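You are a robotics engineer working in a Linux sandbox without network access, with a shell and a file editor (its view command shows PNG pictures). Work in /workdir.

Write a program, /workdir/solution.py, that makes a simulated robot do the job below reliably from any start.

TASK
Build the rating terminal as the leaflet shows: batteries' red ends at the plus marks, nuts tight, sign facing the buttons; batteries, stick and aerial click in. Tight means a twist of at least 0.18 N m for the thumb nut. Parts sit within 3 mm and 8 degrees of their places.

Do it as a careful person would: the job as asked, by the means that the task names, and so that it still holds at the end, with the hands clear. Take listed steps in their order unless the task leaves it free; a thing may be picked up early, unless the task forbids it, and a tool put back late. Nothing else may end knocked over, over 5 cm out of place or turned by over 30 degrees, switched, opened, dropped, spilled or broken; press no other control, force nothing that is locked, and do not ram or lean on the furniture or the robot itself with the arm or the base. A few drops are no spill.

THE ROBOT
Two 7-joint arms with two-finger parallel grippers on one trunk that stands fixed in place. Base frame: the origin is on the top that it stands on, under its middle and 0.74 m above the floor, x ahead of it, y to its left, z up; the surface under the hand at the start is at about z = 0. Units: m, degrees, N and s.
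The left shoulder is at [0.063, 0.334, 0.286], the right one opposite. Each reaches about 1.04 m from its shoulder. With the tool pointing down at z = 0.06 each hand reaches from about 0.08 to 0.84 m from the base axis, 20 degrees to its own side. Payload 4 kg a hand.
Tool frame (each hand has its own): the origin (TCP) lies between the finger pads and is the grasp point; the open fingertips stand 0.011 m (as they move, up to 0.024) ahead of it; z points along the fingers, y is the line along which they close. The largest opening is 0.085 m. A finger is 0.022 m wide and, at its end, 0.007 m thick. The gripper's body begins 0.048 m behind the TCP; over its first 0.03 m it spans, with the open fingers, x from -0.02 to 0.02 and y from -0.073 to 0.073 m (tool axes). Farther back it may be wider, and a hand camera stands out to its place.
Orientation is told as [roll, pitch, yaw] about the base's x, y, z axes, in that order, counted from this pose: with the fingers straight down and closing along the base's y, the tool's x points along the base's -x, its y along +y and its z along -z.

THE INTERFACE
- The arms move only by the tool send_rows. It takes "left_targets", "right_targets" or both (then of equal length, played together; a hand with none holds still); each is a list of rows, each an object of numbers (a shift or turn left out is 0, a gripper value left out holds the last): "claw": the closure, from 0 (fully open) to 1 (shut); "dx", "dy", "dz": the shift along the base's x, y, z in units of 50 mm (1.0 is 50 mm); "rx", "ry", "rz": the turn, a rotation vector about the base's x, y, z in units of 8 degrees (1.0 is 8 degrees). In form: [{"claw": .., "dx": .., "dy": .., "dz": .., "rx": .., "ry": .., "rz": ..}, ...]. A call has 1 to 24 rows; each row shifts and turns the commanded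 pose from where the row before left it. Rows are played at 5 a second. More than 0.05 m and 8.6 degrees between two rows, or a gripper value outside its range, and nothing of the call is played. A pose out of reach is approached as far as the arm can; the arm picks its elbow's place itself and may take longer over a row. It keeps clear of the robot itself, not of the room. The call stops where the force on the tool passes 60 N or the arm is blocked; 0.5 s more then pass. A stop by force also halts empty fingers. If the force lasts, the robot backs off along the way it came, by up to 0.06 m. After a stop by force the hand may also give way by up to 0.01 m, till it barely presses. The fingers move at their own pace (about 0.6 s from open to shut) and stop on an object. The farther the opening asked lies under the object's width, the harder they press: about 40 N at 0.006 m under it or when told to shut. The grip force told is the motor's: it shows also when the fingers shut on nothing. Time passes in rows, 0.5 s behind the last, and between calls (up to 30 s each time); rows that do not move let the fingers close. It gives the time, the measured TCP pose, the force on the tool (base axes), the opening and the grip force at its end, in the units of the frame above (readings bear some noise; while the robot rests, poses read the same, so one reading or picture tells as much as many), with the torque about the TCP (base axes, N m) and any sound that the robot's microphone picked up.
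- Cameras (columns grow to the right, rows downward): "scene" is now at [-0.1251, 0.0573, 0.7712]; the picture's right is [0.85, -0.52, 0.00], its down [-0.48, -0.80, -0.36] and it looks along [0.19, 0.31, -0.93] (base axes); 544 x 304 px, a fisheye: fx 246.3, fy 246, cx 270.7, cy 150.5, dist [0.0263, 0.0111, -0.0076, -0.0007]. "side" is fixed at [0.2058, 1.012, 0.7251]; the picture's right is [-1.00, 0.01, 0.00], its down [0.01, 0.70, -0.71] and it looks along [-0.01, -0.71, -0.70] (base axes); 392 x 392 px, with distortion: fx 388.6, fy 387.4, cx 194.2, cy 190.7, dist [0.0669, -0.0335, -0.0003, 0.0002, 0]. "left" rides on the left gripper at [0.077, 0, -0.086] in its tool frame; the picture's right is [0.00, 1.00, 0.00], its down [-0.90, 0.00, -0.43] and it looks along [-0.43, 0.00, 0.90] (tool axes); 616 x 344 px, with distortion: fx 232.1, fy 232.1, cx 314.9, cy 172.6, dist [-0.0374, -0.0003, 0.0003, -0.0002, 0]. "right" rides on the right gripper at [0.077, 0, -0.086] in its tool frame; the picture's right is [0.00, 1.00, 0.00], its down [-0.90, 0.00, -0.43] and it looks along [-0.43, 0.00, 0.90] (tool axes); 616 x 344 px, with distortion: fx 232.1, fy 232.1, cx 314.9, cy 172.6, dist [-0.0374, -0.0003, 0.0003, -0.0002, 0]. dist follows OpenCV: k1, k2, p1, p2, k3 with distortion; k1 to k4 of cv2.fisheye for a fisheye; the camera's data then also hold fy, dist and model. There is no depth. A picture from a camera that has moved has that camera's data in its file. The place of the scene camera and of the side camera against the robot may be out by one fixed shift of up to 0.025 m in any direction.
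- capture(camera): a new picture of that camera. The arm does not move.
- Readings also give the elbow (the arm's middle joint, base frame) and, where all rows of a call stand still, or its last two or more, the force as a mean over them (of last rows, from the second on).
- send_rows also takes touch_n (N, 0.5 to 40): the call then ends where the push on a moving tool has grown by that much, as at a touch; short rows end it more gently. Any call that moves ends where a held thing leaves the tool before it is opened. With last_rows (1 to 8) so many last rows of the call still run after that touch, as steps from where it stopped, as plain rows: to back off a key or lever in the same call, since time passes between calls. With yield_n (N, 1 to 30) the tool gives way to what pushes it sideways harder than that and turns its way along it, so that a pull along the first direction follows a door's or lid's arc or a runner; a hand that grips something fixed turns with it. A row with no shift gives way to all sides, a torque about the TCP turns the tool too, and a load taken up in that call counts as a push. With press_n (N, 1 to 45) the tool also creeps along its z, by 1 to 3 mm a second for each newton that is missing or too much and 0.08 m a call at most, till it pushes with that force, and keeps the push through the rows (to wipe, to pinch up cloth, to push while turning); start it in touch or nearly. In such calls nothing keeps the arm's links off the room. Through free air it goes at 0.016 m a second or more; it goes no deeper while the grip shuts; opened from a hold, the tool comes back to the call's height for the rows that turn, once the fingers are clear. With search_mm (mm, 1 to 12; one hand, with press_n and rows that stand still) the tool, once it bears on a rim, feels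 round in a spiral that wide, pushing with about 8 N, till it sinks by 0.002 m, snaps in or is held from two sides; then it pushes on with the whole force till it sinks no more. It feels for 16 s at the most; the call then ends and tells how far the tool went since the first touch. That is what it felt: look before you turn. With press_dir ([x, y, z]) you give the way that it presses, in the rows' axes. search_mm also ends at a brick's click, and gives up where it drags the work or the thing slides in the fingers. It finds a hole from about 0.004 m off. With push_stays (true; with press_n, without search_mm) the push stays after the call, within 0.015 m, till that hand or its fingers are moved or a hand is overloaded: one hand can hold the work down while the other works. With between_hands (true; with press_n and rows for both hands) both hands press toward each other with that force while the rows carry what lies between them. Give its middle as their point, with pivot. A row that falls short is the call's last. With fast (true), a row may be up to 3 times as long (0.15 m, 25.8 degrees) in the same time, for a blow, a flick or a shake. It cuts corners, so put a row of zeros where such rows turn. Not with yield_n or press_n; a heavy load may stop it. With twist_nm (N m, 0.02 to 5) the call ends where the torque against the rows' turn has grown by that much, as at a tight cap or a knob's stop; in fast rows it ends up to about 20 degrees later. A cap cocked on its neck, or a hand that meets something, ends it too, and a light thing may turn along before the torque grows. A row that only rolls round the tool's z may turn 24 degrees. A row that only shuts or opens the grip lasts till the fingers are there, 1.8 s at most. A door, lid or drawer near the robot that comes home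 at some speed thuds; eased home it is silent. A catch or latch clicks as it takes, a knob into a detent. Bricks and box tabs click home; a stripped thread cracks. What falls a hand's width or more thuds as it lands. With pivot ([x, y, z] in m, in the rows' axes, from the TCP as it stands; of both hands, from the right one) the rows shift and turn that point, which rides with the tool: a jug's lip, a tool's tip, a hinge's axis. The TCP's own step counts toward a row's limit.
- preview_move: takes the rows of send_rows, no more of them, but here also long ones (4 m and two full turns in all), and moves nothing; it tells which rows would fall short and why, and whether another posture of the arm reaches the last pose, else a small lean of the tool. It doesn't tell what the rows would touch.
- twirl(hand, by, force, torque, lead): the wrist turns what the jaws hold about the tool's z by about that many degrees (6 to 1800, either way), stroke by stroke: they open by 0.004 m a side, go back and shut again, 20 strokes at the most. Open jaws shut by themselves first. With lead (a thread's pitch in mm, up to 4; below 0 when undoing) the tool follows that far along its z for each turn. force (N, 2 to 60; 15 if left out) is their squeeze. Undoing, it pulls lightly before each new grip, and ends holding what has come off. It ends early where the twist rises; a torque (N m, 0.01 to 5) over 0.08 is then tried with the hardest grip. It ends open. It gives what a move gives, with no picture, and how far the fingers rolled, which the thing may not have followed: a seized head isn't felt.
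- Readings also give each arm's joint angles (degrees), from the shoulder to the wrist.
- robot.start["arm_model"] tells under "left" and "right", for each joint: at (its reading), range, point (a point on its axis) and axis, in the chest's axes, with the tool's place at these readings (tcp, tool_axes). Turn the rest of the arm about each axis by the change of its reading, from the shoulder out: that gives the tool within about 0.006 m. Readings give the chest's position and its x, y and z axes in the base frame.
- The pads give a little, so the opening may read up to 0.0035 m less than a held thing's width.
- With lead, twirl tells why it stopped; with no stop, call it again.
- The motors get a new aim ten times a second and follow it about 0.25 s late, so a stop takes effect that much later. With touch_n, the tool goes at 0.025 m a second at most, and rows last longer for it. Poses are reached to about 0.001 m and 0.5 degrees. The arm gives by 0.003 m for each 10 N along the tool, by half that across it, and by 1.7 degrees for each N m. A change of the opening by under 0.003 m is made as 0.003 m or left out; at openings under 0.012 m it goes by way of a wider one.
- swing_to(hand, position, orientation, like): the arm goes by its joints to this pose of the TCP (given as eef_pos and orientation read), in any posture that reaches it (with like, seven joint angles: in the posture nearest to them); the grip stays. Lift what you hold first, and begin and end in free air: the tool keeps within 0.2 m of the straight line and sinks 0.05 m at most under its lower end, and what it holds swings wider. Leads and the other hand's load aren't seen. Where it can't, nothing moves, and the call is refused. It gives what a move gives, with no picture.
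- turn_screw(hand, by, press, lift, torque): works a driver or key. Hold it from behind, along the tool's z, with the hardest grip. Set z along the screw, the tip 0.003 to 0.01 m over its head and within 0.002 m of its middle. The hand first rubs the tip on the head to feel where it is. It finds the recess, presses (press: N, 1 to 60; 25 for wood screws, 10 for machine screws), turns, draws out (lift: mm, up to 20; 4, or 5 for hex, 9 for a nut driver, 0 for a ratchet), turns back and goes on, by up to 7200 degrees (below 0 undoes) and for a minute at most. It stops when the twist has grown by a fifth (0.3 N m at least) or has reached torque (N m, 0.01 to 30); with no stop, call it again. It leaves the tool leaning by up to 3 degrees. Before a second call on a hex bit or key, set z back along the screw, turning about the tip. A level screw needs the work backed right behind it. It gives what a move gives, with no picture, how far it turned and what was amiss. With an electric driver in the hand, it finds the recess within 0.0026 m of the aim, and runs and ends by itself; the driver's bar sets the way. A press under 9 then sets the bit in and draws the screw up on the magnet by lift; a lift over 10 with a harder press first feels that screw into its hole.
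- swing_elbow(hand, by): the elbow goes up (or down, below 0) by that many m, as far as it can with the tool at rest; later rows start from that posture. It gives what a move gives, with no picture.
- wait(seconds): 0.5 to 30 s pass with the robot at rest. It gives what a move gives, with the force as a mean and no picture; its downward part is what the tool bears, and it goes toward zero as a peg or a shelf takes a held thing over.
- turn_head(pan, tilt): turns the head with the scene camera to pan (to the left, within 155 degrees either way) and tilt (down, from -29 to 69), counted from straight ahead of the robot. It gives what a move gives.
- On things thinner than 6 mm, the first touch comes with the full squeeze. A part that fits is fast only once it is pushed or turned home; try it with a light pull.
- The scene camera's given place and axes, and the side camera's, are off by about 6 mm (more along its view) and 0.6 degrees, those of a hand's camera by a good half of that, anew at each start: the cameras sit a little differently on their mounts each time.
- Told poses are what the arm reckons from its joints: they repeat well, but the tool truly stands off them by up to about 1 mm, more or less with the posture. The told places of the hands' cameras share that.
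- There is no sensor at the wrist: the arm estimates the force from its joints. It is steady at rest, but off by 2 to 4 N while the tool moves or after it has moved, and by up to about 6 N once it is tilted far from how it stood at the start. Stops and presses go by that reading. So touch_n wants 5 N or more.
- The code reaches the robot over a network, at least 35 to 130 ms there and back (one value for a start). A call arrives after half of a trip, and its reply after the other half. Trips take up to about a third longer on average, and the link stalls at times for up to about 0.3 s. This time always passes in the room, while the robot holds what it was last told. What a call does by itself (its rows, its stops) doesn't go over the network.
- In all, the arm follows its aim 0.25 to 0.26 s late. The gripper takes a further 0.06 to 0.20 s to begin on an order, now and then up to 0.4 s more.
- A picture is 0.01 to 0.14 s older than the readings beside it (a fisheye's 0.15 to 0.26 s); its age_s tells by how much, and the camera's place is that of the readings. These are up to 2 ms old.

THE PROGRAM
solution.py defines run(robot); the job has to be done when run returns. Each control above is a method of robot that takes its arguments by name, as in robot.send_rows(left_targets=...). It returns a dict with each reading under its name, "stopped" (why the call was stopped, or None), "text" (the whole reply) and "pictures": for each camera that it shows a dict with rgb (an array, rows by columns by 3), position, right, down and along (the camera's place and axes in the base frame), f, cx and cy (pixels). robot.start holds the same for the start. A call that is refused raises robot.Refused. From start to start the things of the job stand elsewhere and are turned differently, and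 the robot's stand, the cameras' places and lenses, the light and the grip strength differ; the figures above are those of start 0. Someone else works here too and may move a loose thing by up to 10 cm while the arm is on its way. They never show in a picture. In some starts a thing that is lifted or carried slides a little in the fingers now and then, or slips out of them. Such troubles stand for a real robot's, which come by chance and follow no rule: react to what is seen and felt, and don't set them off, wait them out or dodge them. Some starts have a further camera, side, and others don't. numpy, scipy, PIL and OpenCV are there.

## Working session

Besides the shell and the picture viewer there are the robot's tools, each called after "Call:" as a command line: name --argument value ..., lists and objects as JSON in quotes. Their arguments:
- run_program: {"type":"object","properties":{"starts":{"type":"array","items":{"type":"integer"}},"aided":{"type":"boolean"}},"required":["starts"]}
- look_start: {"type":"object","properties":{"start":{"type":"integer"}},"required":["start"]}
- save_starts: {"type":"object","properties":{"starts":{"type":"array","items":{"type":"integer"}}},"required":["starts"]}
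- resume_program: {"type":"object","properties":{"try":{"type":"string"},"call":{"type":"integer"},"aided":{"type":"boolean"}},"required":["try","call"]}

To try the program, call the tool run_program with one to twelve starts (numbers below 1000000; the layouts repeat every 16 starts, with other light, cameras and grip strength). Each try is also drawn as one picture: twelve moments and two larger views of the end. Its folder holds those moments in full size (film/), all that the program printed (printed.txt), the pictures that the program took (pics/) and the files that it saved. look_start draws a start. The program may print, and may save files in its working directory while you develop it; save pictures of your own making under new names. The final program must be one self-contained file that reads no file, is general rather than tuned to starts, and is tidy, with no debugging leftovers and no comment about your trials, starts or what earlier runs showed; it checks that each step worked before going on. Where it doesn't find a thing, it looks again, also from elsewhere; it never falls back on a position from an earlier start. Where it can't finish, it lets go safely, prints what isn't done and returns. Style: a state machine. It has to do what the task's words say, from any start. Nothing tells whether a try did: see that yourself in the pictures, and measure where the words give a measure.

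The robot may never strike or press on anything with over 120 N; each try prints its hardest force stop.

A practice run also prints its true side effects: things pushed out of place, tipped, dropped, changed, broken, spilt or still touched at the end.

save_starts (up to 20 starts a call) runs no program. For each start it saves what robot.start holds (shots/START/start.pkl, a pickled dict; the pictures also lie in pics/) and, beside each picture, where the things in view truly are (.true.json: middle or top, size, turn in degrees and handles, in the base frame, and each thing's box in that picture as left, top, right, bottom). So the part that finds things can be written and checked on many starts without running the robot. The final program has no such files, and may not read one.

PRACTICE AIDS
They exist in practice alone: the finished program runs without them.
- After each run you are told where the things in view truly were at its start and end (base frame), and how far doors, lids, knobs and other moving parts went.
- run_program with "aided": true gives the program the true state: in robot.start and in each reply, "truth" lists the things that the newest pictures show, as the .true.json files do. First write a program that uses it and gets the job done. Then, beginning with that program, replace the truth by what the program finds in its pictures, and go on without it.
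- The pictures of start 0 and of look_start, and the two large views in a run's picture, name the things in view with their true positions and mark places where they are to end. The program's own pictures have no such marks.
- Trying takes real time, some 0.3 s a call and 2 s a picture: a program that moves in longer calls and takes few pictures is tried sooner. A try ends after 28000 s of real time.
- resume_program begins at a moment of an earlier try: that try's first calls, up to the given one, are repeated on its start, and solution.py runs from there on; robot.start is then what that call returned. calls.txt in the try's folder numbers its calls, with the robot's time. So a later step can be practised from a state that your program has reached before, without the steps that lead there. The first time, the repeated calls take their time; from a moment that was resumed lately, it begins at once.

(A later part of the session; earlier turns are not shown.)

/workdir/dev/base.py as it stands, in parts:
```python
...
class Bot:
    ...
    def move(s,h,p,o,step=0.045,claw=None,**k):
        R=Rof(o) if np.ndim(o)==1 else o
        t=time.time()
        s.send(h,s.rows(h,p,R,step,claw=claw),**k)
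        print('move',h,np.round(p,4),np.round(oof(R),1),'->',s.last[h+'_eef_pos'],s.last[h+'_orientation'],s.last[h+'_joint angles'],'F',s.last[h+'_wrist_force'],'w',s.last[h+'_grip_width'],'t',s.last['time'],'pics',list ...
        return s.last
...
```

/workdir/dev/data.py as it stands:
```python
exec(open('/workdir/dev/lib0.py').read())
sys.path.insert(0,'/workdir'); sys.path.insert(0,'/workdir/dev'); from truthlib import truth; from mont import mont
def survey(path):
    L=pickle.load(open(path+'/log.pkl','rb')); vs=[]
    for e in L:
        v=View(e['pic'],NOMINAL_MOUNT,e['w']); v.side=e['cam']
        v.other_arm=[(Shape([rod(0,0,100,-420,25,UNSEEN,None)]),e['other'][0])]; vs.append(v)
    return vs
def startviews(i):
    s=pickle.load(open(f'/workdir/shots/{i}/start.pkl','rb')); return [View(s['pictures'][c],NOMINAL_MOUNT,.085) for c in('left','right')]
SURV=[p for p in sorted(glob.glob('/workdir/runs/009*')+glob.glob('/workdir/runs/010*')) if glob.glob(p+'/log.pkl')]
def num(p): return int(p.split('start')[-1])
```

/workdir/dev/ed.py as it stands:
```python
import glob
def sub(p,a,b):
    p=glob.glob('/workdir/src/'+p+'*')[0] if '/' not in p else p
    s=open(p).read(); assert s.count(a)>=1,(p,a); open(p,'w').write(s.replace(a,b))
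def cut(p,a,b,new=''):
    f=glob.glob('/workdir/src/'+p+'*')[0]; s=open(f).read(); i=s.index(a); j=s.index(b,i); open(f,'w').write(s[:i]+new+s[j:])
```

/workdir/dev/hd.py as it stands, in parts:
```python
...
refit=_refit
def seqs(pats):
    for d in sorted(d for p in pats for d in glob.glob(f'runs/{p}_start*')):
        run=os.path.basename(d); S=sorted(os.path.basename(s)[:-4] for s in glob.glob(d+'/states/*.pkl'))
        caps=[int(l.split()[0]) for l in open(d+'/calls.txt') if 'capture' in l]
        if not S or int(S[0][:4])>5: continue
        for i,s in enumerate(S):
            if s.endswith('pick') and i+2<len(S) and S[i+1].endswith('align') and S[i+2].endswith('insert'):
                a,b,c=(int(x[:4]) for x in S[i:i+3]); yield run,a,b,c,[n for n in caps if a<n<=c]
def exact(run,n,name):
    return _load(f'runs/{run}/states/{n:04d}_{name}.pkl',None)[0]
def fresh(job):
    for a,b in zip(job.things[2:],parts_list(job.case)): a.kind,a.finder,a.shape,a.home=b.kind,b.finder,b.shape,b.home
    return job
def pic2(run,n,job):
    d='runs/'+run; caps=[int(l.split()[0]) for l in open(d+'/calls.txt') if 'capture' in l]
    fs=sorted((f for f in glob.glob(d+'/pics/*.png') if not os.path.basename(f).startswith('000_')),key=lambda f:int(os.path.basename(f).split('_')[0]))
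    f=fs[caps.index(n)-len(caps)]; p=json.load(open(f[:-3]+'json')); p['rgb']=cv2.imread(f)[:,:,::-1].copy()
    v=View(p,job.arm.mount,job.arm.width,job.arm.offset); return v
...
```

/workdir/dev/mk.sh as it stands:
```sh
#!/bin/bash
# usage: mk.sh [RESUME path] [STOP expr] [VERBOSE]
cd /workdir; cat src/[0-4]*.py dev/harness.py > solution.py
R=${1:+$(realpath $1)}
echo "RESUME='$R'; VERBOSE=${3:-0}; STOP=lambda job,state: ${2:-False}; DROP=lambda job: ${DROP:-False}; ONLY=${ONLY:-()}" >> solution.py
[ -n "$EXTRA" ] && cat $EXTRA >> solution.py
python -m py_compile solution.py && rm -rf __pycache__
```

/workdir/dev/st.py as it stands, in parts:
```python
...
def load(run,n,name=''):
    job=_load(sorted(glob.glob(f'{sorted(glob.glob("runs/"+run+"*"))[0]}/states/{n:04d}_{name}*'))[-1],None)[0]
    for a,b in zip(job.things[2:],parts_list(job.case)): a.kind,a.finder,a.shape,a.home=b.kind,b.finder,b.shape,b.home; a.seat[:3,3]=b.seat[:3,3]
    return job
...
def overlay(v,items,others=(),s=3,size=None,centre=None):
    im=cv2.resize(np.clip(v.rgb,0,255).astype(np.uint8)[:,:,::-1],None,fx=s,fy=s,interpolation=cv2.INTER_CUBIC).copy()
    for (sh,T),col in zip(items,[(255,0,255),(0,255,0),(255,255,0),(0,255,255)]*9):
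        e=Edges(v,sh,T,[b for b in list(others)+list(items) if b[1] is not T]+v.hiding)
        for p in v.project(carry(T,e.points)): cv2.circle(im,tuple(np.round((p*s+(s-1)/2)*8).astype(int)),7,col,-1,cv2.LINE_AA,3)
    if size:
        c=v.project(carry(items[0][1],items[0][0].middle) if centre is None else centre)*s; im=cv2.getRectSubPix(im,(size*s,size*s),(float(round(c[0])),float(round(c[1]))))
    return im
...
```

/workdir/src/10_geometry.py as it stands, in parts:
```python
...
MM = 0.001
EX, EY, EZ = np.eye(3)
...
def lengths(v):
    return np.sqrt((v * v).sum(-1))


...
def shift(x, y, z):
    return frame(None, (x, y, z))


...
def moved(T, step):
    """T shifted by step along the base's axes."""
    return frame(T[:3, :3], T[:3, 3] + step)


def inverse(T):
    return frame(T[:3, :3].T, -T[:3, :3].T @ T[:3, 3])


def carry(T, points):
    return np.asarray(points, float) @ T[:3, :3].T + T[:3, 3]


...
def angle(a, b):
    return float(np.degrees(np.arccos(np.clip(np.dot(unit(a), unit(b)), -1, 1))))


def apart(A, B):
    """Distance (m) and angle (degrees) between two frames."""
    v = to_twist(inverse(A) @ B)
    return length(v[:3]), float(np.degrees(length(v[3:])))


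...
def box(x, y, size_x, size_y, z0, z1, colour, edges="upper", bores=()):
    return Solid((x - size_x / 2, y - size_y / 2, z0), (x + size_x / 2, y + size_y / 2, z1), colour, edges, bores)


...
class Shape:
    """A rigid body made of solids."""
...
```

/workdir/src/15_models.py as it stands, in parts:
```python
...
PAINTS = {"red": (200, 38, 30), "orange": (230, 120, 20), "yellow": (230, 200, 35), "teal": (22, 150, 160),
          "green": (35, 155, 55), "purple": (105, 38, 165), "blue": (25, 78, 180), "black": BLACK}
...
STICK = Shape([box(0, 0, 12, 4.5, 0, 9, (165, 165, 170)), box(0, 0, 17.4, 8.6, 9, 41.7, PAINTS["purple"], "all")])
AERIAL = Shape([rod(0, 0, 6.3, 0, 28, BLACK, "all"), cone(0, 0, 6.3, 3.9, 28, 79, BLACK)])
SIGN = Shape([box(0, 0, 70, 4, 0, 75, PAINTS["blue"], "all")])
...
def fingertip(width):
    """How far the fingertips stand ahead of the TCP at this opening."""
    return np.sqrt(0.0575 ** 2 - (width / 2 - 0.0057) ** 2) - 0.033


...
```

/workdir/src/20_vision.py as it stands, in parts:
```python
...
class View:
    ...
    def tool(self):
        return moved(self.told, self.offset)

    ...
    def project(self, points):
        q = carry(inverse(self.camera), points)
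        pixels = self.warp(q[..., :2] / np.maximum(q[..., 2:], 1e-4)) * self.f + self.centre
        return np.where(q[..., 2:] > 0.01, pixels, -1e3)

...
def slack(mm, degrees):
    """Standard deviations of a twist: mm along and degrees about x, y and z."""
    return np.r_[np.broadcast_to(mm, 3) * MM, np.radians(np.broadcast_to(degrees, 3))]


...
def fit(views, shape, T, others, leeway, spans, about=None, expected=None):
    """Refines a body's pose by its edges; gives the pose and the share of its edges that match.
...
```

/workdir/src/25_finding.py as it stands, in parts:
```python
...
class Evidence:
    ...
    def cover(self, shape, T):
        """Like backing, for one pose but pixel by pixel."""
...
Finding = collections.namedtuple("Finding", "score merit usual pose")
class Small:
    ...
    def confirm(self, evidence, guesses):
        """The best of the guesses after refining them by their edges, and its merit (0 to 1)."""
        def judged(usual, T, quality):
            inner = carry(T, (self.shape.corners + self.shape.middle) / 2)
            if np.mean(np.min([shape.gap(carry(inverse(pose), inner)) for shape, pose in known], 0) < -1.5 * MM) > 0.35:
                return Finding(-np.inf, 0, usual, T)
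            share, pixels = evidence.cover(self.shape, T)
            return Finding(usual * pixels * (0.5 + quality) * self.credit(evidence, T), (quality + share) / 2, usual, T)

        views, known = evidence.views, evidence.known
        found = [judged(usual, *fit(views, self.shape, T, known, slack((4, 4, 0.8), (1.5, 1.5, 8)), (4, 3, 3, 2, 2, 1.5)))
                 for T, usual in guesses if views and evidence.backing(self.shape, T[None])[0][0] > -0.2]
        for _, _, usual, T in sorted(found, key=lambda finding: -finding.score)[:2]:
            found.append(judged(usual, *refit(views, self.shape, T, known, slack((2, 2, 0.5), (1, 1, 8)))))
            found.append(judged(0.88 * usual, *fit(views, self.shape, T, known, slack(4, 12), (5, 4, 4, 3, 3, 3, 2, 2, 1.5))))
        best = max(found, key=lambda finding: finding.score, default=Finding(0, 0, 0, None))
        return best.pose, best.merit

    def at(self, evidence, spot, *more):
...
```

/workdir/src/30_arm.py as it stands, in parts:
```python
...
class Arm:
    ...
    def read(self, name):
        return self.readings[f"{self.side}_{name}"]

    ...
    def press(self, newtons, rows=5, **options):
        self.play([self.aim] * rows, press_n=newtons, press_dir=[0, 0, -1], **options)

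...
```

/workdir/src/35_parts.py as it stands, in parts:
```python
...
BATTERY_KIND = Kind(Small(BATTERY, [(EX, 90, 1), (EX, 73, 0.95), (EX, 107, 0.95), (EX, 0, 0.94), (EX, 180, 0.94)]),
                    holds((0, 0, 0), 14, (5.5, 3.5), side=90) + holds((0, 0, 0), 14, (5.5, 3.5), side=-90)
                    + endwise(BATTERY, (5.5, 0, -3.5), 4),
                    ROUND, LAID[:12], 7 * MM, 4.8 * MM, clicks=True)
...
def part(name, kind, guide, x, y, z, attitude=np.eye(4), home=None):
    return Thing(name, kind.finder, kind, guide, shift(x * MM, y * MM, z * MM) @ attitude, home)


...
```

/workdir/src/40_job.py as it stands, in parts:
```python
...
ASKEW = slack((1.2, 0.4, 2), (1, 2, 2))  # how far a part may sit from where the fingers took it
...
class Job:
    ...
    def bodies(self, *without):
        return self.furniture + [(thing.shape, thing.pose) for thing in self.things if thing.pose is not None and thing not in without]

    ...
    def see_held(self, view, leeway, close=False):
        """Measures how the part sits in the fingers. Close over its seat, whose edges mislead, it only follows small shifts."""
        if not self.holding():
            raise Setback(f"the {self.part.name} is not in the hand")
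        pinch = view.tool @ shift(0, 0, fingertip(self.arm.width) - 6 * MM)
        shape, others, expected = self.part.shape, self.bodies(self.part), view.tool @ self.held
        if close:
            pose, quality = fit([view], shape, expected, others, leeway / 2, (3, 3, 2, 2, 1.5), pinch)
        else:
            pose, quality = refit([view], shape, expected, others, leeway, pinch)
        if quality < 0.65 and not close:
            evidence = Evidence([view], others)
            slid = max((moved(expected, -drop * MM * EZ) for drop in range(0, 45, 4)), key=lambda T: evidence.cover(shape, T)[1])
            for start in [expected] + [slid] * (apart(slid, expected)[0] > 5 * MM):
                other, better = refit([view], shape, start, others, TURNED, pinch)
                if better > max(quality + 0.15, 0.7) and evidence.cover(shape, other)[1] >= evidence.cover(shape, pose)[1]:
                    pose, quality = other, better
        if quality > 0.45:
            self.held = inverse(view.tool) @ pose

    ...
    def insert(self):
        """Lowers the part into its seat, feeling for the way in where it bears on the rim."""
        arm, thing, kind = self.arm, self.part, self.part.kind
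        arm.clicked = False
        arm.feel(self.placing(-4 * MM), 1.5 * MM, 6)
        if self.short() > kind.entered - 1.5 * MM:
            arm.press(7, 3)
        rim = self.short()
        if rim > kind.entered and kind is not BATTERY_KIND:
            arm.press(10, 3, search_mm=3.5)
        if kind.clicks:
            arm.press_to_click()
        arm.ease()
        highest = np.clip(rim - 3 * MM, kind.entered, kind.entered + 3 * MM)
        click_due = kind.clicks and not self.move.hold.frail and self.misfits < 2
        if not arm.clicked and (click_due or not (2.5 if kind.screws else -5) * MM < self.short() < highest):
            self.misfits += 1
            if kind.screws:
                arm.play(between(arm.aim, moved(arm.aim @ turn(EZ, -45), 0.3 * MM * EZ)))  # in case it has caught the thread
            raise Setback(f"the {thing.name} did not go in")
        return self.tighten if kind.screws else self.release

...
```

```bash
cd /workdir; awk '/approach memory/{p=1} /approach aerial/{p=0} p' runs/043_start77*/log.txt | grep -v "swing\|preview" | cut -c1-170 | head -70
```

```text
[908 t=1603.9] approach memory stick  
[917 t=1616.2] pick  [389.93  37.6   24.83] tip2 
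     move left seat cost 0.2 tilt 2,0 open 21,21 [  0.28  22.58 -85.98   0.  ]
   #923 1624.0 l 1 {} z 49.6 F [-1.3, -1.6, 4.0] w 0.0088 34.0
     fit#924 held q=0.60 d [-0.1 -0.1 -0. ] [ 0.2  0.4 -0.6]
     fit#924 held q=0.68 d [ 0.1 -0.1  0.8] [ 0.9 -1.1 -0. ]
     fit#924 held q=0.76 d [-5.4 -0.  -4. ] [ 0.2  3.2 -0.1]
     fit#927 held q=0.85 d [-0.2  0.  -0.2] [ 0.1 -0.   0. ]
     fit#930 held q=0.81 d [0. 0. 0.] [-0.  -0.1  0. ]
     fit#930 guide q=0.98 d [ 0.3  0.2 -0.1] [-0. -0. -0.]
   #932 1633.4 l 4 {'touch_n': 9} z 107.6 F [0.2, -1.3, 1.3] w 0.0088 33.8
     fit#933 guide q=0.99 d [-0.   0.1 -0.1] [-0.  -0.1  0. ]
   #935 1635.5 l 2 {'touch_n': 9} z 102.2 F [0.5, -1.5, 1.2] w 0.0088 34.4
[935 t=1635.5] insert   short 10.6
   #936 1638.0 l 10 {'touch_n': 6} z 93.3 F [0.0, -1.6, 1.5] w 0.0088 33.7 stopped in row 9 (left hand): TOUCH
   #937 1639.6 l 5 {'press_n': 25} z 93.3 F [-3.6, -0.9, 24.0] w 0.0088 33.4
   #938 1641.2 l 5 {'press_n': 36} z 93.3 F [-5.8, -0.5, 38.0] w 0.0088 33.7
   #939 1642.8 l 5 {'press_n': 45} z 93.3 F [-6.7, -0.2, 43.5] w 0.0088 33.5
  !! SETBACK the memory stick did not go in
[944 t=1646.9] recover   
   #945 1648.5 r wait {'seconds': 1} z 330.9 F [-0.4, 1.4, -2.3] w 0.0364 0.1
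     fit#947 held q=0.73 d [-0.7 -0.  -1.1] [-0.2 -0.7 -0.2]
     fit#950 held q=0.72 d [-0.7 -0.  -1.6] [-0.1  2.5 -0.1]
     fit#950 guide q=0.98 d [-0.4  0.1 -0.1] [-0.1 -0.   0. ]
   #952 1653.9 l 5 {'touch_n': 9} z 104.9 F [0.3, -1.0, 2.1] w 0.0088 34.1
     fit#953 guide q=0.99 d [ 0.2 -0.  -0.1] [-0.  -0.1 -0. ]
   #955 1656.0 l 2 {'touch_n': 9} z 98.7 F [-0.2, -0.7, 2.2] w 0.0088 33.5
[955 t=1656.0] insert   short 9.8
   #956 1658.5 l 10 {'touch_n': 6} z 90.1 F [-0.5, -1.2, 2.0] w 0.0088 33.3 stopped in row 9 (left hand): TOUCH
   #957 1660.1 l 5 {'press_n': 25} z 90.1 F [-3.7, -0.3, 24.9] w 0.0088 33.7
   #958 1661.7 l 5 {'press_n': 36} z 90.0 F [-5.7, 0.2, 36.3] w 0.0088 33.8
   #959 1663.3 l 5 {'press_n': 45} z 90.0 F [-7.1, 0.6, 44.7] w 0.0088 33.8
  !! SETBACK the memory stick did not go in
[964 t=1667.5] recover   
   #965 1669.2 r wait {'seconds': 1} z 330.9 F [-0.5, 1.3, -2.3] w 0.0364 0.1
     fit#967 held q=0.77 d [-1.  -0.  -2.4] [-0.   1.8 -0. ]
     fit#970 held q=0.82 d [ 0.  -0.  -0.2] [-0.1  0.5  0.1]
     fit#970 guide q=0.98 d [-0.   0.1 -0.1] [-0. -0.  0.]
   #972 1674.5 l 4 {'touch_n': 9} z 101.7 F [-0.5, -0.9, 1.2] w 0.0088 33.9
     fit#973 guide q=0.97 d [-0.1  0.  -0.1] [-0.1 -0.1  0. ]
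   #975 1676.7 l 2 {'touch_n': 9} z 95.6 F [-0.8, -1.0, 2.0] w 0.0088 34.1
[975 t=1676.7] insert   short 9.5
   #976 1679.1 l 10 {'touch_n': 6} z 87.3 F [-1.0, -0.8, 1.6] w 0.0088 33.5 stopped in row 9 (left hand): TOUCH
   #977 1680.7 l 5 {'press_n': 25} z 87.3 F [-4.1, 0.3, 24.7] w 0.0088 34.1
   #978 1682.3 l 5 {'press_n': 36} z 87.3 F [-5.7, 1.0, 36.2] w 0.0088 33.3
   #979 1683.9 l 5 {'press_n': 45} z 87.2 F [-6.9, 1.5, 44.7] w 0.0088 33.4
[984 t=1688.0] release   short -3.4
[986 t=1690.2] approach memory stick  
     cpu 26
[1006 t=1721.2] pick  [317.04 370.84  40.88] tip92 
     move left STAGE [522.06  -6.43   4.3 ] cost 6.0 tilt 22,0 open 54,54 [ 0.55 45.9  97.01  0.  ]
   #1012 1742.4 l 1 {} z 63.0 F [-0.8, -0.9, 0.8] w 0.0424 33.8
     fit#1013 held q=0.61 d [3.3 0.6 0.1] [ 0.4 -0.1 -0.5]
     fit#1013 held q=0.74 d [-0.1  1.3 -0.7] [ -1.3 -33.5  -0.8]
     fit#1016 held q=0.35 d [-0.1  0.1 -0.3] [-0.1 -0.2 -0.5]
     fit#1016 held q=0.89 d [-2.8  0.5 -2.4] [ -2.2 -25.   -0.5]
[1018 t=1750.7] set_down   
     fit#1019 held q=0.87 d [0.3 0.2 0.3] [ 0.  -3.3  0. ]
   #1021 1757.2 l 24 {'touch_n': 6} z 29.1 F [-1.3, -1.4, 1.5] w 0.0424 33.5 stopped in row 24 (left hand): TOUCH
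   #1022 1758.3 l 2 {'press_n': 5} z 29.0 F [-2.4, -1.6, 5.9] w 0.0424 33.8
[1025 t=1762.4] approach memory stick  
     cpu 13
[1037 t=1778.7] pick  [393.73 462.26   4.3 ] tip90 
     move left STAGE [397.58 346.06   4.3 ] cost 2.7 tilt 0,0 open 29,29 [  0.36  20.44 -58.53   0.  ]
   #1043 1795.3 l 1 {} z 26.0 F [-0.8, -0.6, 1.8] w 0.018 33.5
     fit#1044 held q=0.81 d [ 0.   0.3 -0. ] [ 0.  -0.4  0.7]
     fit#1047 held q=0.60 d [ 0.  -0.2  0.3] [-0.  -1.7 -0.5]
     fit#1047 held q=0.91 d [-0.9 -0.2 -0.7] [ 0.2  4.9 -0.8]
[1049 t=1805.3] set_down   
     fit#1050 held q=0.92 d [ 0.  -0.  -0.1] [-0.1  0.6 -0.2]
```

```bash
cd /workdir; cat > /tmp/a.py <<'E'
import sys; sys.argv=['x']
exec(open('/workdir/dev/hd.py').read())
ims=[]
for run,a,b,c,ns in seqs(['042','043']):
    j0=fresh(exact(run,a,'pick'))
    if 'stick' not in j0.part.name: continue
    job=fresh(exact(run,b,'align')); job.held=inverse(j0.move.hold.tool)
    v=pic2(run,ns[1],job)
    pinch = v.tool @ shift(0, 0, fingertip(job.arm.width) - 6 * MM)
    T,q=refit([v],STICK,v.tool@job.held,job.bodies(job.part),slack((2.5, 0.4, 0.5), (1, 1, 2)),pinch)
    print(run,a,round(q,2),round(j0.move.hold.width*1e3),j0.move.hold.frail,np.round(j0.move.hold.tool[:3,3]*1e3,1),round(angle(j0.move.hold.tool[:3,2],-EZ)))
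    if len(ims)<6 and (q<0.7): ims.append(np.vstack([overlay(v,[(STICK,T)],s=4,size=80,centre=carry(T,(0,0,.03))),overlay(v,[],s=4,size=80,centre=carry(T,(0,0,.03)))]))
cv2.imwrite('/tmp/o.png',np.hstack(ims[:4]))
E
python /tmp/a.py
```

```text
042_start64 560 0.77 9 False [ 0.   0.  44.5] 0
042_start65 675 0.69 9 False [ 0.   0.  44.5] 0
042_start66 527 0.73 9 False [ 0.   0.  44.5] 0
042_start67 561 0.73 9 False [ 0.   0.  44.5] 0
042_start69 564 0.57 9 False [ 0.   0.  44.5] 0
042_start70 540 0.66 9 False [ 0.   0.  44.5] 0
042_start71 632 0.74 9 False [ 0.   0.  44.5] 0
043_start72 589 0.77 9 False [ 0.   0.  44.5] 0
043_start73 604 0.77 9 False [ 0.   0.  44.5] 0
043_start74 593 0.59 17 False [ 0.   0.  44.4] 0
043_start75 546 0.65 9 False [ 0.   0.  44.5] 0
043_start76 620 0.76 9 False [ 0.   0.  44.5] 0
043_start77 917 0.61 9 False [ 0.   0.  44.5] 0
043_start77 1190 0.8 17 False [ 0.   0.  44.4] 0
043_start79 536 0.71 9 False [ 0.   0.  44.5] 0
043_start84 718 0.68 9 False [ 0.   0.  44.5] 0
```

View /tmp/o.png

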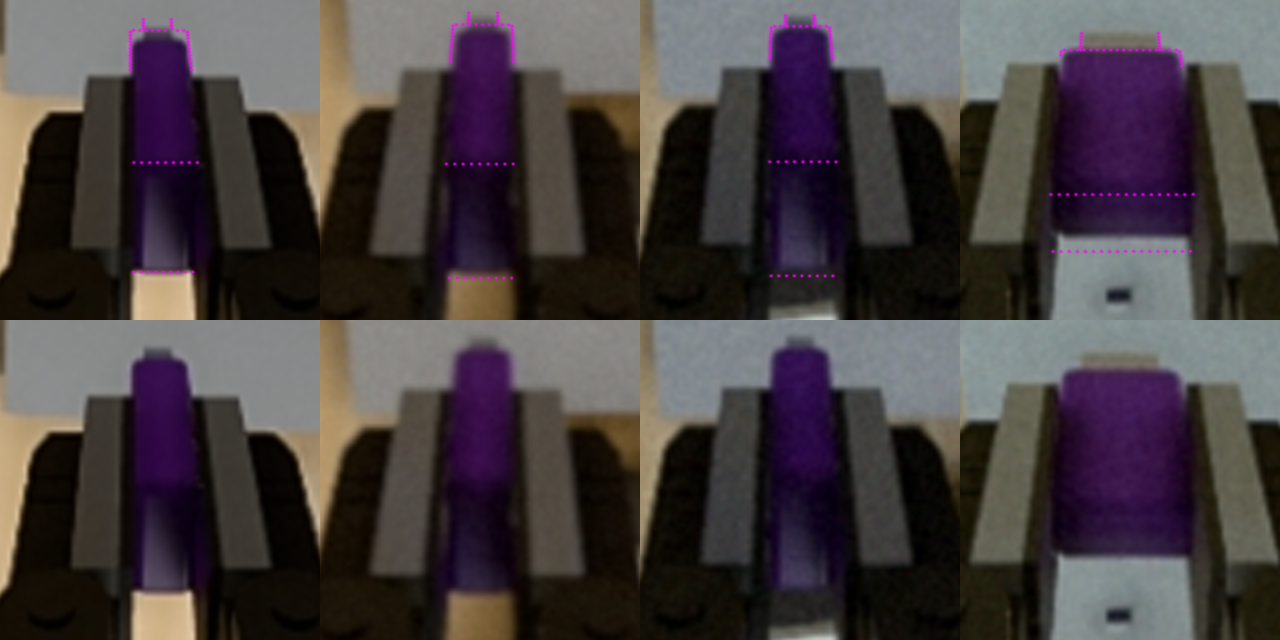

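```bash
cd /workdir; sed -n '/^class Edges/,/^def slack/p' src/20_vision.py; sed -n '/^class Solid/,/^def unseen/p' src/10_geometry.py | head -190
```

```text
class Edges:
    """The edges of a body that a view should show, and where the picture has them."""

    BESIDE = np.array([-2.2, -0.6, 0.6, 2.2])

    def __init__(self, view, shape, T, others):
        self.view, self.shape = view, shape
        eye = carry(inverse(T), view.eye)
        spacing = 2.0 ** np.round(np.log2(length(eye - shape.middle) * shape.reach ** 0.33 * 0.032))
        points, tangents = shape.outline(eye, spacing)
        world = carry(T, points)
        pixels = view.project(world)
        along = view.project(world + 1e-4 * tangents @ T[:3, :3].T) - pixels
        sight = lengths(world - view.eye)
        keep = np.flatnonzero(view.inside(pixels, 4) & (lengths(along) * sight > 0.25e-4 * view.f[0]))
        bodies = [(shape, T)] + others
        keep = keep[cast(bodies, view.eye, unit(world[keep] - view.eye))[0] > sight[keep] - 0.4 * MM]
        normals = unit(along[keep]) @ np.array([[0, 1.0], [-1, 0]])
        beside = pixels[keep, None] + self.BESIDE[:, None] * normals[:, None]
        _, colours, owners = cast(bodies, view.eye, view.rays(beside.reshape(-1, 2)))
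        colours, owners = colours.reshape(-1, 4, 3), owners.reshape(-1, 4)
        own = (owners == 0) & (shape.reach < 0.06)
        crease = own.all(1) & (lengths(unit(colours[:, 1]) - unit(colours[:, 2])) < 1e-3)
        vivid = np.ptp(colours, axis=2) * own * ~crease[:, None]
        paints = unit(colours[np.arange(len(keep)), vivid.argmax(1)]) * (vivid.max(1, keepdims=True) > 50)
        colours = unshaded(colours, paints)
        colours[crease] *= 250 / lengths(colours[crease]).max(1)[:, None, None]
        step = colours[:, 2] - colours[:, 1]
        clutter = lengths(colours[:, 0] - colours[:, 1]) + lengths(colours[:, 3] - colours[:, 2])
        unsure = np.isin(owners, unseen(bodies)).any(1)
        good = (lengths(step) > 25) & (clutter < 0.4 * lengths(step)) & ~unsure
        self.index = keep[good]
        self.points, self.normals, self.step, self.paints = points[self.index], normals[good], step[good], paints[good]
        self.crease, self.weights = crease[good, None], np.minimum(lengths(self.step), 120) / 120
        self.found, self.strength = np.zeros((len(self.points), 2)), np.zeros(len(self.points))

    def seek(self, T, span):
        """Looks up to span pixels to either side of each edge for the matching step in colour."""
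        if not len(self.points):
            return
        offsets = np.arange(-span - 2.5, span + 2.6, 0.5)
        pixels = self.view.project(carry(T, self.points))
        line = pixels[:, None] + offsets[:, None] * self.normals[:, None]
        along = 0.8 * self.normals[:, None, ::-1] * (1, -1)
        profile = unshaded((self.view.sample(line - along) + self.view.sample(line + along)) / 2, self.paints)
        slope = gaussian_filter1d(profile, 1.3, axis=1, order=1)[:, 3:-3] * 2
        offsets, size = offsets[3:-3], lengths(slope)
        agree = self.agreement(slope)
        peak = np.zeros(size.shape, bool)
        peak[:, 1:-1] = (size[:, 1:-1] >= size[:, :-2]) & (size[:, 1:-1] > size[:, 2:])
        score = np.sqrt(np.where(self.crease, np.minimum(size, 12), size)) * agree * peak * np.exp(-0.5 * (offsets / (0.9 * span)) ** 2)
        rows, best = np.arange(len(size)), np.clip(score.argmax(1), 1, size.shape[1] - 2)
        a, b, c = (size[rows, best + k] for k in (-1, 0, 1))
        offset = offsets[best] + 0.25 * np.clip((a - c) / np.minimum(a - 2 * b + c, -1e-6), -1, 1)
        self.found = pixels + offset[:, None] * self.normals
        self.strength = np.clip((b - 2.0) / 10.0, 0, 1) * agree[rows, best] * (score[rows, best] > 0)

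    def support(self, T, shifts):
        """For each shift of the body: the weight of the edges that lie on a sharp and matching step in colour."""
        if not len(self.points):
            return np.zeros(len(shifts))
        pixels = self.view.project(carry(T, self.points)[:, None] + shifts)
        before, step, after = np.diff([unshaded(self.view.sample(pixels + offset * self.normals[:, None]), self.paints)
                                       for offset in (-4.8, -1.6, 1.6, 4.8)], axis=0)
        size = lengths(step)
        sharpness = np.clip((size - np.maximum(lengths(before), lengths(after))) / (0.5 * size + 8), 0, 1)
        return self.weights @ (sharpness * self.agreement(step))

    def agreement(self, steps):
        """For rows of steps in colour: how well they agree with the one expected at each edge."""
        return np.where(self.crease, 1.0, np.clip(0.35 + np.einsum("nkc,nc->nk", steps, unit(self.step)) / (lengths(steps) + 1e-6), 0, 1))

    def misses(self, T):
        return ((self.view.project(carry(T, self.points)) - self.found) * self.normals).sum(1)

    def slopes(self, T, about):
        """How the misses change as the body is twisted in the frame `about`."""
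        world = carry(T, self.points)
        base = self.view.project(world)
        pull = np.stack([((self.view.project(world + 1e-6 * axis) - base) * self.normals).sum(1) / 1e-6
                         for axis in about[:3, :3].T], 1)
        return np.hstack([pull, np.cross(carry(inverse(about), world), pull)])

    def equations(self, T, slopes, span, tool_slack):
        """Normal equations [H | g] of the misses.

        They allow for the told tool pose and the body's seeming size to be a little off, and for glare eating into dark things.
        """
        misses = self.misses(T)
        weights = self.strength * np.maximum(1 - (misses / (0.6 * span + 0.3)) ** 2, 0) ** 2
        of_tool = self.slopes(T, self.view.tool)
        sight = (carry(T, self.shape.middle) - self.view.eye) @ self.view.tool[:3, :3]
        glare = 0.4 * np.sign(self.step.sum(1)) * ~self.crease[:, 0]
        J = np.column_stack([of_tool * tool_slack, of_tool[:, :3] @ sight * MM / self.shape.reach, glare, slopes, misses])
        G = J.T @ (J * weights[:, None])
        return (G[8:, 8:] - G[8:, :8] @ np.linalg.solve(G[:8, :8] + np.eye(8), G[:8, 8:]))[:-1]

    def tally(self, T):
        """The weight of the edges that were found in their place, and that of all."""
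        near = np.clip(1.6 - np.abs(self.misses(T)), 0, 1) * np.minimum(3 * self.strength, 1)
        return np.array([self.weights @ near, self.weights.sum()])


def slack(mm, degrees):
class Solid:
    """A box, or with two radii a cone or cylinder along z, given in mm.

    bores (x, y, radius) run through it along z. edges says which of its edges pictures are
    matched with: "all", "upper" (not the lower face's), "top" (the upper face's only), "flanks" or None.
    """

    def __init__(self, lo, hi, colour, edges, bores=(), radii=None):
        self.lo, self.hi = np.array(lo, float) * MM, np.array(hi, float) * MM
        self.colour, self.edges = colour, edges
        self.bores = np.array(bores, float).reshape(-1, 3) * MM
        self.middle, self.half = (self.lo + self.hi) / 2, (self.hi - self.lo) / 2
        self.radii = None if radii is None else np.array(radii, float) * MM
        self.flare = 0 if radii is None else (self.radii[1] - self.radii[0]) / (2 * self.half[2])

    def radius(self, z):
        return self.radii[0] + self.flare * (z - self.lo[2])

    def outline(self, spacing):
        """Points on its edges, and the edges' directions there."""
        heights = {"all": [self.hi[2], self.lo[2]], "flanks": []}.get(self.edges, [self.hi[2]])
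        parts = [ring((x, y, z), r - 3e-5, spacing) for x, y, r in self.bores for z in (self.lo[2], self.hi[2])]
        if self.radii is not None:
            return parts + [ring((*self.middle[:2], z), self.radius(z) + 3e-5, spacing) for z in heights]
        (x0, y0, z0), (x1, y1, z1) = self.lo, self.hi
        corners = [(x0, y0), (x1, y0), (x1, y1), (x0, y1)]
        for a, b in zip(corners, corners[1:] + corners[:1]):
            parts += [segment((*a, z), (*b, z), spacing) for z in heights]
            if self.edges != "top":
                parts.append(segment((*a, z0), (*a, z1), spacing))
        return parts

    def flanks(self, eye, spacing):
        """A round solid's two silhouette lines as seen from eye."""
        to_eye = eye[:2] - self.middle[:2]
        cosine = self.radius(eye[2]) / length(to_eye)
        if abs(cosine) > 0.9:
            return []
        lines = []
        for a in np.arctan2(to_eye[1], to_eye[0]) + np.array([-1, 1]) * np.arccos(cosine):
            foot, head = self.middle[:2] + np.outer(self.radii + 3e-5, (np.cos(a), np.sin(a)))
            lines.append(segment((*foot, self.lo[2]), (*head, self.hi[2]), spacing))
        return lines

    def trace(self, eye, rays):
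        """Distance along each ray to the surface (inf for a miss), and the normal there."""
        near, far = (self.lo - eye) / rays, (self.hi - eye) / rays
        near, far = np.minimum(near, far), np.maximum(near, far)
        if self.radii is not None:
            enter, leave = pierce(eye, rays, self.middle, self.radius(eye[2]), self.flare)
            near[:, :2], far[:, :2] = enter[:, None], leave[:, None]
        face, t, end = near.argmax(1), near.max(1), far.min(1)
        t = np.where((t <= end) & (t > 0), t, np.inf)
        normal = -np.eye(3)[face] * np.sign(rays)
        spot = eye + rays * np.where(np.isfinite(t), t, 0)[:, None]
        if self.radii is not None:
            outward = unit(unit((spot - self.middle) * (1, 1, 0)) - self.flare * EZ)
            normal = np.where((face < 2)[:, None], outward, normal)
        for bore in self.bores:
            inside = np.flatnonzero(np.isfinite(t) & (lengths(spot[:, :2] - bore[:2]) < bore[2]))
            leave = pierce(eye, rays[inside], bore, bore[2], 0)[1]
            t[inside] = np.where(leave < end[inside], leave, np.inf)
            normal[inside] = unit((bore - eye - rays[inside] * np.minimum(leave, 9)[:, None]) * (1, 1, 0))
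        return t, normal

    def corners(self):
        """Points whose convex hull is the solid."""
        if self.radii is None:
            return np.array(list(itertools.product(*zip(self.lo, self.hi))))
        return np.concatenate([ring((*self.middle[:2], z), r, r * 0.4)[0]
                               for z, r in zip((self.lo[2], self.hi[2]), self.radii)])

    def skin(self, spacing):
        """Points all over its surface."""
        x, y, z = (np.linspace(a, b, 1 + int(np.ceil((b - a) / spacing - 0.05))) for a, b in zip(self.lo, self.hi))
        grid = np.stack(np.meshgrid(x, y, z), -1).reshape(-1, 3)
        points = grid[(np.abs(grid - self.middle) > self.half - 1e-6).any(1)]
        if self.radii is None:
            return points
        faces = points[lengths(points[:, :2] - self.middle[:2]) < self.radius(points[:, 2]) - 1e-4]
        return np.concatenate([faces] + [ring((*self.middle[:2], h), self.radius(h), spacing)[0] for h in z])

    def facets(self, area):
        """For each face: evenly spread points, one for about each `area`, and their normals times their areas."""
        def spread(size):
            k = np.arange(max(5, round(size / area)))[:, None]
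            return (k + 0.5) / len(k), (0.618 * k + 0.3) % 1, np.full(k.shape, size / len(k))

        for side, (a, b, c) in itertools.product((-1, 1), ((EX, EY, EZ), (EY, EZ, EX), (EZ, EX, EY))):
            if self.radii is None:
                u, v, size = spread(4 * (a @ self.half) * (b @ self.half))
                yield self.middle + ((2 * u - 1) * a + (2 * v - 1) * b + side * c) * self.half, side * c * size
            elif c is EZ:
                radius = self.radii[(side + 1) // 2]
                u, v, size = spread(np.pi * radius ** 2)
                yield self.middle + side * c * self.half + radius * np.sqrt(u) * compass(360 * v), side * c * size
            elif c is EX:
                u, v, size = spread(2 * np.pi * self.radii.mean() * self.half[2])
                outward, z = side * compass(180 * v), (2 * u - 1) * self.half[2]
                yield self.middle + z * EZ + self.radius(self.middle[2] + z) * outward, (outward - self.flare * EZ) * size


def compass(degrees):
    return np.cos(np.radians(degrees)) * EX + np.sin(np.radians(degrees)) * EY


BEARINGS = np.array([np.sqrt(1 - z * z) * compass(137.5 * k) + z * EZ for k, z in enumerate(np.linspace(-1, 1, 150))])


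def ring(centre, radius, spacing):
    a = np.linspace(0, 2 * np.pi, max(8, int(2 * np.pi * radius / spacing + 0.37)), endpoint=False)
    return centre + radius * np.c_[np.cos(a), np.sin(a), 0 * a], np.c_[-np.sin(a), np.cos(a), 0 * a]


def segment(a, b, spacing):
    a, b = np.array(a, float), np.array(b, float)
    n = int(length(b - a) / spacing + 0.37)
    return a + np.outer((np.arange(n) + 0.5) / max(n, 1), b - a), np.tile(unit(b - a), (n, 1))


def pierce(eye, rays, centre, radius, flare):
    """Where rays enter and leave an endless upright cone that has this radius at the eye's height."""
    o, growth = eye[:2] - centre[:2], flare * rays[:, 2]
    a = (rays[:, :2] ** 2).sum(1) - growth ** 2 + 1e-18
    b = rays[:, :2] @ o - growth * radius
    disc = b * b - a * (o @ o - radius * radius)
    root = np.sqrt(np.maximum(disc, 0))
    enter = np.where((a < 0) & (growth < 0), -np.inf, (-b - root) / a)
    leave = np.where((a < 0) & (growth > 0), np.inf, (-b + root) / a)
    return np.where(disc > 0, enter, np.inf), np.where(disc > 0, leave, -np.inf)


def box(x, y, size_x, size_y, z0, z1, colour, edges="upper", bores=()):
    return Solid((x - size_x / 2, y - size_y / 2, z0), (x + size_x / 2, y + size_y / 2, z1), colour, edges, bores)


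def cone(x, y, r0, r1, z0, z1, colour, edges="upper", bore=0):
    r = max(r0, r1)
    return Solid((x - r, y - r, z0), (x + r, y + r, z1), colour, edges, [(x, y, bore)] if bore else (), (r0, r1))


def rod(x, y, radius, z0, z1, colour, edges="upper", bore=0):
    return cone(x, y, radius, radius, z0, z1, colour, edges, bore)


def patch(x, y, size_x, size_y, z, colour):
    return box(x, y, size_x, size_y, z, z + 0.05, colour, "top")


class Shape:
    """A rigid body made of solids."""

    def __init__(self, solids):
        self.solids = solids
        self.lo, self.hi = np.min([s.lo for s in solids], 0), np.max([s.hi for s in solids], 0)
        self.middle, self.reach = (self.lo + self.hi) / 2, length(self.hi - self.lo) / 2
        self.middles, self.halves = np.array([s.middle for s in solids]), np.array([s.half for s in solids])
        self.round = np.array([s.radii is not None for s in solids])
        self.corners = np.concatenate([s.corners() for s in solids])
        self.outlines = {}

    def outline(self, eye, spacing):
        if spacing not in self.outlines:
            self.outlines[spacing] = [p for s in self.solids if s.edges for p in s.outline(spacing)]
        parts = self.outlines[spacing] + [p for s in self.solids if s.radii is not None and s.edges not in ("top", None)
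                                          for p in s.flanks(eye, spacing)]
        return np.concatenate([p[0] for p in parts]), np.concatenate([p[1] for p in parts])

    def tinted(self):
        """For each of its paints, the brightest last: points on the painted surface, their normals times their areas,
        and which of them show from each of the BEARINGS."""
        area, found = (length(self.hi - self.lo) / 9) ** 2, []
        for name, paint in reversed(PAINTS.items()):
            facets = [facet for s in self.solids if s.colour == paint for facet in s.facets(area)]
            if facets:
                points, areas = (np.concatenate(column) for column in zip(*facets))
                shows = np.array([self.shows(points + 0.3 * MM * unit(areas), 0.2 * bearing) for bearing in BEARINGS])
                bare = shows.any(0)
                found.append((name, points[bare], areas[bare], shows[:, bare]))
        return found

    def shows(self, points, eye):
        return np.all([s.trace(eye, unit(points - eye) + 1e-12)[0] > lengths(points - eye) for s in self.solids], 0)

    def gap(self, points):
        """Signed distance of each point from the nearest solid."""
        offset = np.abs(points[:, None] - self.middles)
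        q = offset - self.halves
        q[:, self.round, 0] = lengths(offset[:, self.round, :2]) - self.halves[self.round, 0]
```

```bash
cd /workdir; cat > /tmp/a.py <<'E'
import sys; sys.argv=['x']
exec(open('/workdir/dev/hd.py').read())
C={'now':(17.4,8.6,9,41.7),'xz.5':(16.4,8.6,9.5,41.2),'all.25':(16.9,8.1,9.4,41.2),'all.4':(16.6,7.8,9.4,41.3),'z.7':(17.0,8.2,9.7,41.0),'xz.7':(16.0,8.2,9.7,41.0),'z1':(17.4,8.6,10,40.7)}
R={k:[] for k in C}
for run,a,b,c,ns in seqs(['042','043']):
    j0=fresh(exact(run,a,'pick'))
    if 'stick' not in j0.part.name: continue
    job=fresh(exact(run,b,'align')); job.held=inverse(j0.move.hold.tool)
    vs=[pic2(run,n,job) for n in ns[:3]]
    for k,(x,y,z0,z1) in C.items():
        S=Shape([box(0, 0, 12, 4.5, 0, z0, (165, 165, 170)), box(0, 0, x, y, z0, z1, PAINTS["purple"], "all")])
        held=job.held; r=[]
        for i,v in enumerate(vs):
            pinch = v.tool @ shift(0, 0, fingertip(job.arm.width) - 6 * MM)
            T,q=fit([v],S,v.tool@held,job.bodies(job.part),ASKEW if i else slack((2.5, 0.4, 0.5), (1, 1, 2)),(6,5,4,3,3,2,2,1.5),pinch); held=inverse(v.tool)@T; r.append(q)
        R[k].append(r+list((held-job.held)[:3,3]*1e3))
for k,r in R.items(): r=np.array(r); print(k,'q mean',r[:,:3].mean(0),'min',r[:,:3].min(0),'d mean',r[:,3:].mean(0),'sd',r[:,3:].std(0))
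E
python /tmp/a.py
```

```text
now q mean [0.6  0.72 0.73] min [0.41 0.48 0.59] d mean [ 0.07 -0.06  0.1 ] sd [0.56 0.13 0.39]
xz.5 q mean [0.73 0.81 0.81] min [0.49 0.63 0.66] d mean [ 0.62 -0.06 -0.07] sd [0.68 0.15 0.26]
all.25 q mean [0.82 0.85 0.81] min [0.47 0.61 0.64] d mean [ 0.39 -0.07 -0.17] sd [0.61 0.14 0.43]
all.4 q mean [0.86 0.87 0.81] min [0.73 0.76 0.64] d mean [ 0.35 -0.07 -0.2 ] sd [0.61 0.14 0.44]
z.7 q mean [0.83 0.86 0.81] min [0.67 0.72 0.62] d mean [ 0.59 -0.07 -0.15] sd [0.7  0.14 0.41]
xz.7 q mean [0.72 0.79 0.79] min [0.51 0.69 0.69] d mean [ 0.93 -0.07 -0.11] sd [0.66 0.15 0.36]
z1 q mean [0.77 0.82 0.8 ] min [0.55 0.66 0.58] d mean [ 0.8  -0.07 -0.11] sd [0.7  0.15 0.41]
```

```bash
cd /workdir; cat > /tmp/e.py <<'E'
exec(open('dev/ed.py').read())
sub('15','''AERIAL = Shape(''','''HELD_STICK = Shape([STICK.solids[0], box(0, 0, 16.6, 7.8, 9.4, 41.3, PAINTS["purple"], "all")])  # its round edges show from close by
AERIAL = Shape(''')
sub('40','''        shape, others, expected = self.part.shape, self.bodies(self.part), view.tool @ self.held
''','''        shape = HELD_STICK if self.part.shape is STICK else self.part.shape
        others, expected = self.bodies(self.part), view.tool @ self.held
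''')
sub('40','''                if better > max(quality + 0.15, 0.7) and evidence.cover(shape, other)[1] >= evidence.cover(shape, pose)[1]:
                    pose, quality = other, better
''','''                differs = lengths(view.project(carry(other, shape.corners)) - view.project(carry(pose, shape.corners))).max() > 4
                if differs and better > max(quality + 0.15, 0.7) and evidence.cover(shape, other)[1] >= evidence.cover(shape, pose)[1]:
                    pose, quality = other, better
''')
sub('40','''        if rim > kind.entered and kind is not BATTERY_KIND:
            arm.press(10, 3, search_mm=3.5)''','''        if (rim > kind.entered or self.misfits) and kind is not BATTERY_KIND:
            arm.press(10, 3, search_mm=3.5 + self.misfits)''')
sub('25','''        best = max(found, key=lambda finding: finding.score, default=Finding(0, 0, 0, None))
        return best.pose, best.merit
''','''        if not found:
            return None, 0
        best = max(found, key=lambda finding: finding.score)
        return moved(best.pose, max(0, -carry(best.pose, self.shape.corners)[:, 2].min()) * EZ), best.merit
''')
sub('25','''        """The best of the guesses after refining them by their edges, and its merit (0 to 1)."""''','''        """The best of the guesses, refined by its edges but not sunk into the table, and its merit (0 to 1)."""''')
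E
python /tmp/e.py; cp -r src /tmp/src_bak11
for k in 0 1; do R="042 043" python dev/hd.py new $k 2 > /tmp/hd$k.log 2>&1 & done; wait; cat /tmp/hd0.log /tmp/hd1.log | tail -5
cat > /tmp/b.py <<'E'
exec(open('/workdir/dev/st.py').read())
out=sum((pickle.load(open(f'/tmp/hd_new_{k}.pk','rb')) for k in (0,1)),[])
print(len(out))
for run,a,b,c,ns,name,H,old in out:
    d,r=apart(H[-1],old); d0,r0=apart(H[-1],H[0])
    if d>1.0e-3 or r>2.5: print(run,a,name,'vs old',round(d*1e3,1),round(r,1),'vs nominal new',round(d0*1e3,1),round(r0,1),'old',np.round(np.array(apart(old,H[0]))*(1e3,1),1))
E
python /tmp/b.py
```

```text
238
042_start64 560 memory stick vs old 2.7 5.2 vs nominal new 0.9 2.3 old [1.8 2.9]
042_start69 564 memory stick vs old 1.2 0.7 vs nominal new 1.1 0.7 old [0.  0.3]
042_start71 632 memory stick vs old 1.3 0.5 vs nominal new 1.4 2.3 old [0.3 2.4]
043_start76 163 battery vs old 1.3 4.6 vs nominal new 0.9 3.5 old [0.5 1.8]
043_start74 593 memory stick vs old 1.2 0.7 vs nominal new 1.5 1.5 old [0.5 1. ]
043_start77 917 memory stick vs old 8.3 6.4 vs nominal new 0.8 3.4 old [8.7 3. ]
043_start84 718 memory stick vs old 1.3 0.4 vs nominal new 1.0 2.0 old [1.8 1.8]
```

```bash
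cd /workdir; awk '/approach memory/{p=1} /approach aerial/{p=0} p' runs/042_start64*/log.txt | grep -v "swing\|preview" | cut -c1-190 | head -30; cat > /tmp/b.py <<'E'
import sys; sys.argv=['x']
exec(open('/workdir/dev/hd.py').read())
out=sum((pickle.load(open(f'/tmp/hd_new_{k}.pk','rb')) for k in (0,1)),[])
ims=[]
for run,a,b,c,ns,name,H,old in out:
    if 'stick' in name: print(run,a,[np.round((h-H[0])[0,3]*1e3,1).item() for h in H[1:]],'old',np.round((old-H[0])[0,3]*1e3,1))
    if run=='042_start64' and 'stick' in name:
        job=fresh(exact(run,b,'align'))
        for n,h in zip(ns,H[1:]):
            v=pic2(run,n,job); ims.append(np.vstack([overlay(v,[(HELD_STICK,v.tool@T)],s=4,size=80,centre=carry(v.tool@H[0],(0,0,.03))) for T in (h,old)]))
cv2.imwrite('/tmp/o.png',np.hstack(ims[:4]))
E
python /tmp/b.py
```

```text
[553 t=1023.8] approach memory stick  
[560 t=1032.5] pick  [369.16  65.3   24.86] tip1 
     move left seat cost 0.1 tilt 1,0 open 21,21 [  0.28  22.99 -75.28   0.  ]
   #566 1039.5 l 1 {} z 49.4 F [-1.0, 0.5, 0.1] w 0.0088 38.3
     fit#567 held q=0.54 d [-0.7 -0.  -0. ] [ 0.1  0.2 -0.2]
     fit#567 held q=0.70 d [-0.2  0.   0.4] [-0.  -1.4  0.4]
     fit#567 held q=0.59 d [-4.3  0.  -2.9] [0.1 7.6 0.2]
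     fit#570 held q=0.75 d [-0.   0.1  0.1] [-0.2  0.8  0.3]
     fit#573 held q=0.78 d [ 0.4 -0.   0.8] [ 0.1 -3.6 -0. ]
     fit#573 guide q=0.97 d [-0.7 -0.1 -0. ] [ 0.1 -0.  -0.2]
   #575 1048.4 l 4 {'touch_n': 9} z 101.3 F [-0.5, 0.3, 1.0] w 0.0088 37.7
     fit#576 guide q=0.97 d [ 0.   0.  -0.1] [ 0.1 -0.1  0.1]
   #578 1050.3 l 2 {'touch_n': 9} z 94.9 F [0.2, 0.0, -1.1] w 0.0088 37.8
[578 t=1050.3] insert   short 9.7
   #579 1052.1 l 10 {'touch_n': 6} z 90.5 F [-0.8, -0.6, 0.1] w 0.0088 37.5 stopped in row 6 (left hand): TOUCH
   #580 1053.2 l 3 {'press_n': 7} z 90.1 F [-1.9, -0.9, 8.1] w 0.0088 37.9
   #581 1054.8 l 5 {'press_n': 25} z 84.7 F [-3.7, -0.4, 22.7] w 0.0088 37.6 heard: snap
[582 t=1055.5] release   short -0.5
042_start64 560 [0.2, 0.3, 0.8, 0.9] old -1.6
042_start66 527 [-0.2, -0.3, 0.0, 0.2] old -0.3
042_start69 564 [0.4, -0.1, 0.3, 0.7] old -0.0
042_start71 632 [0.1, 0.5, 1.0, 1.1] old 0.2
043_start73 604 [-0.0, -0.4, -0.8, -0.7] old -0.5
043_start75 546 [-0.1, -0.9, -0.9, -1.0] old -1.0
043_start77 1190 [0.0, -0.0, -0.0, -0.1] old -0.9
042_start65 675 [0.5, -0.2, -0.4, -0.2] old -0.5
042_start67 561 [-0.2, -0.2, 0.7, 0.9] old 0.1
042_start70 540 [0.8, 0.4, 0.3, 0.4] old 0.1
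043_start72 589 [0.7, 0.6, 0.9, 1.0] old 0.5
043_start74 593 [1.1, 0.6, 1.3, 1.4] old 0.4
043_start76 620 [0.2, 0.2, 0.5, 0.7] old 0.3
043_start77 917 [0.7, 0.1, -0.7, -0.8] old -3.8
043_start79 536 [1.4, 1.1, 0.9, 1.0] old 0.7
043_start84 718 [0.4, -0.1, 0.5, 0.6] old -0.2
```

View /tmp/o.png

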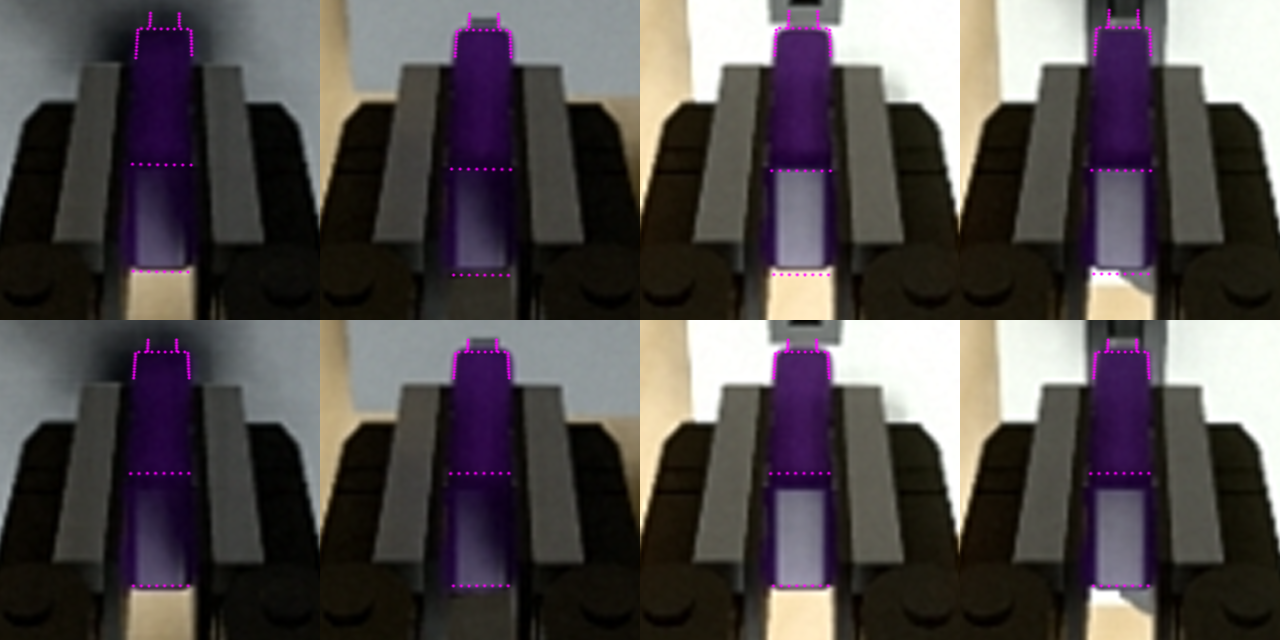

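```bash
cd /workdir; dev/mk.sh; tail -1 solution.py; df -h /workdir | tail -1
```

```text
RESUME=''; VERBOSE=0; STOP=lambda job,state: False; DROP=lambda job: False; ONLY=()
/dev/vda        252G   17G   65G  21% /
```

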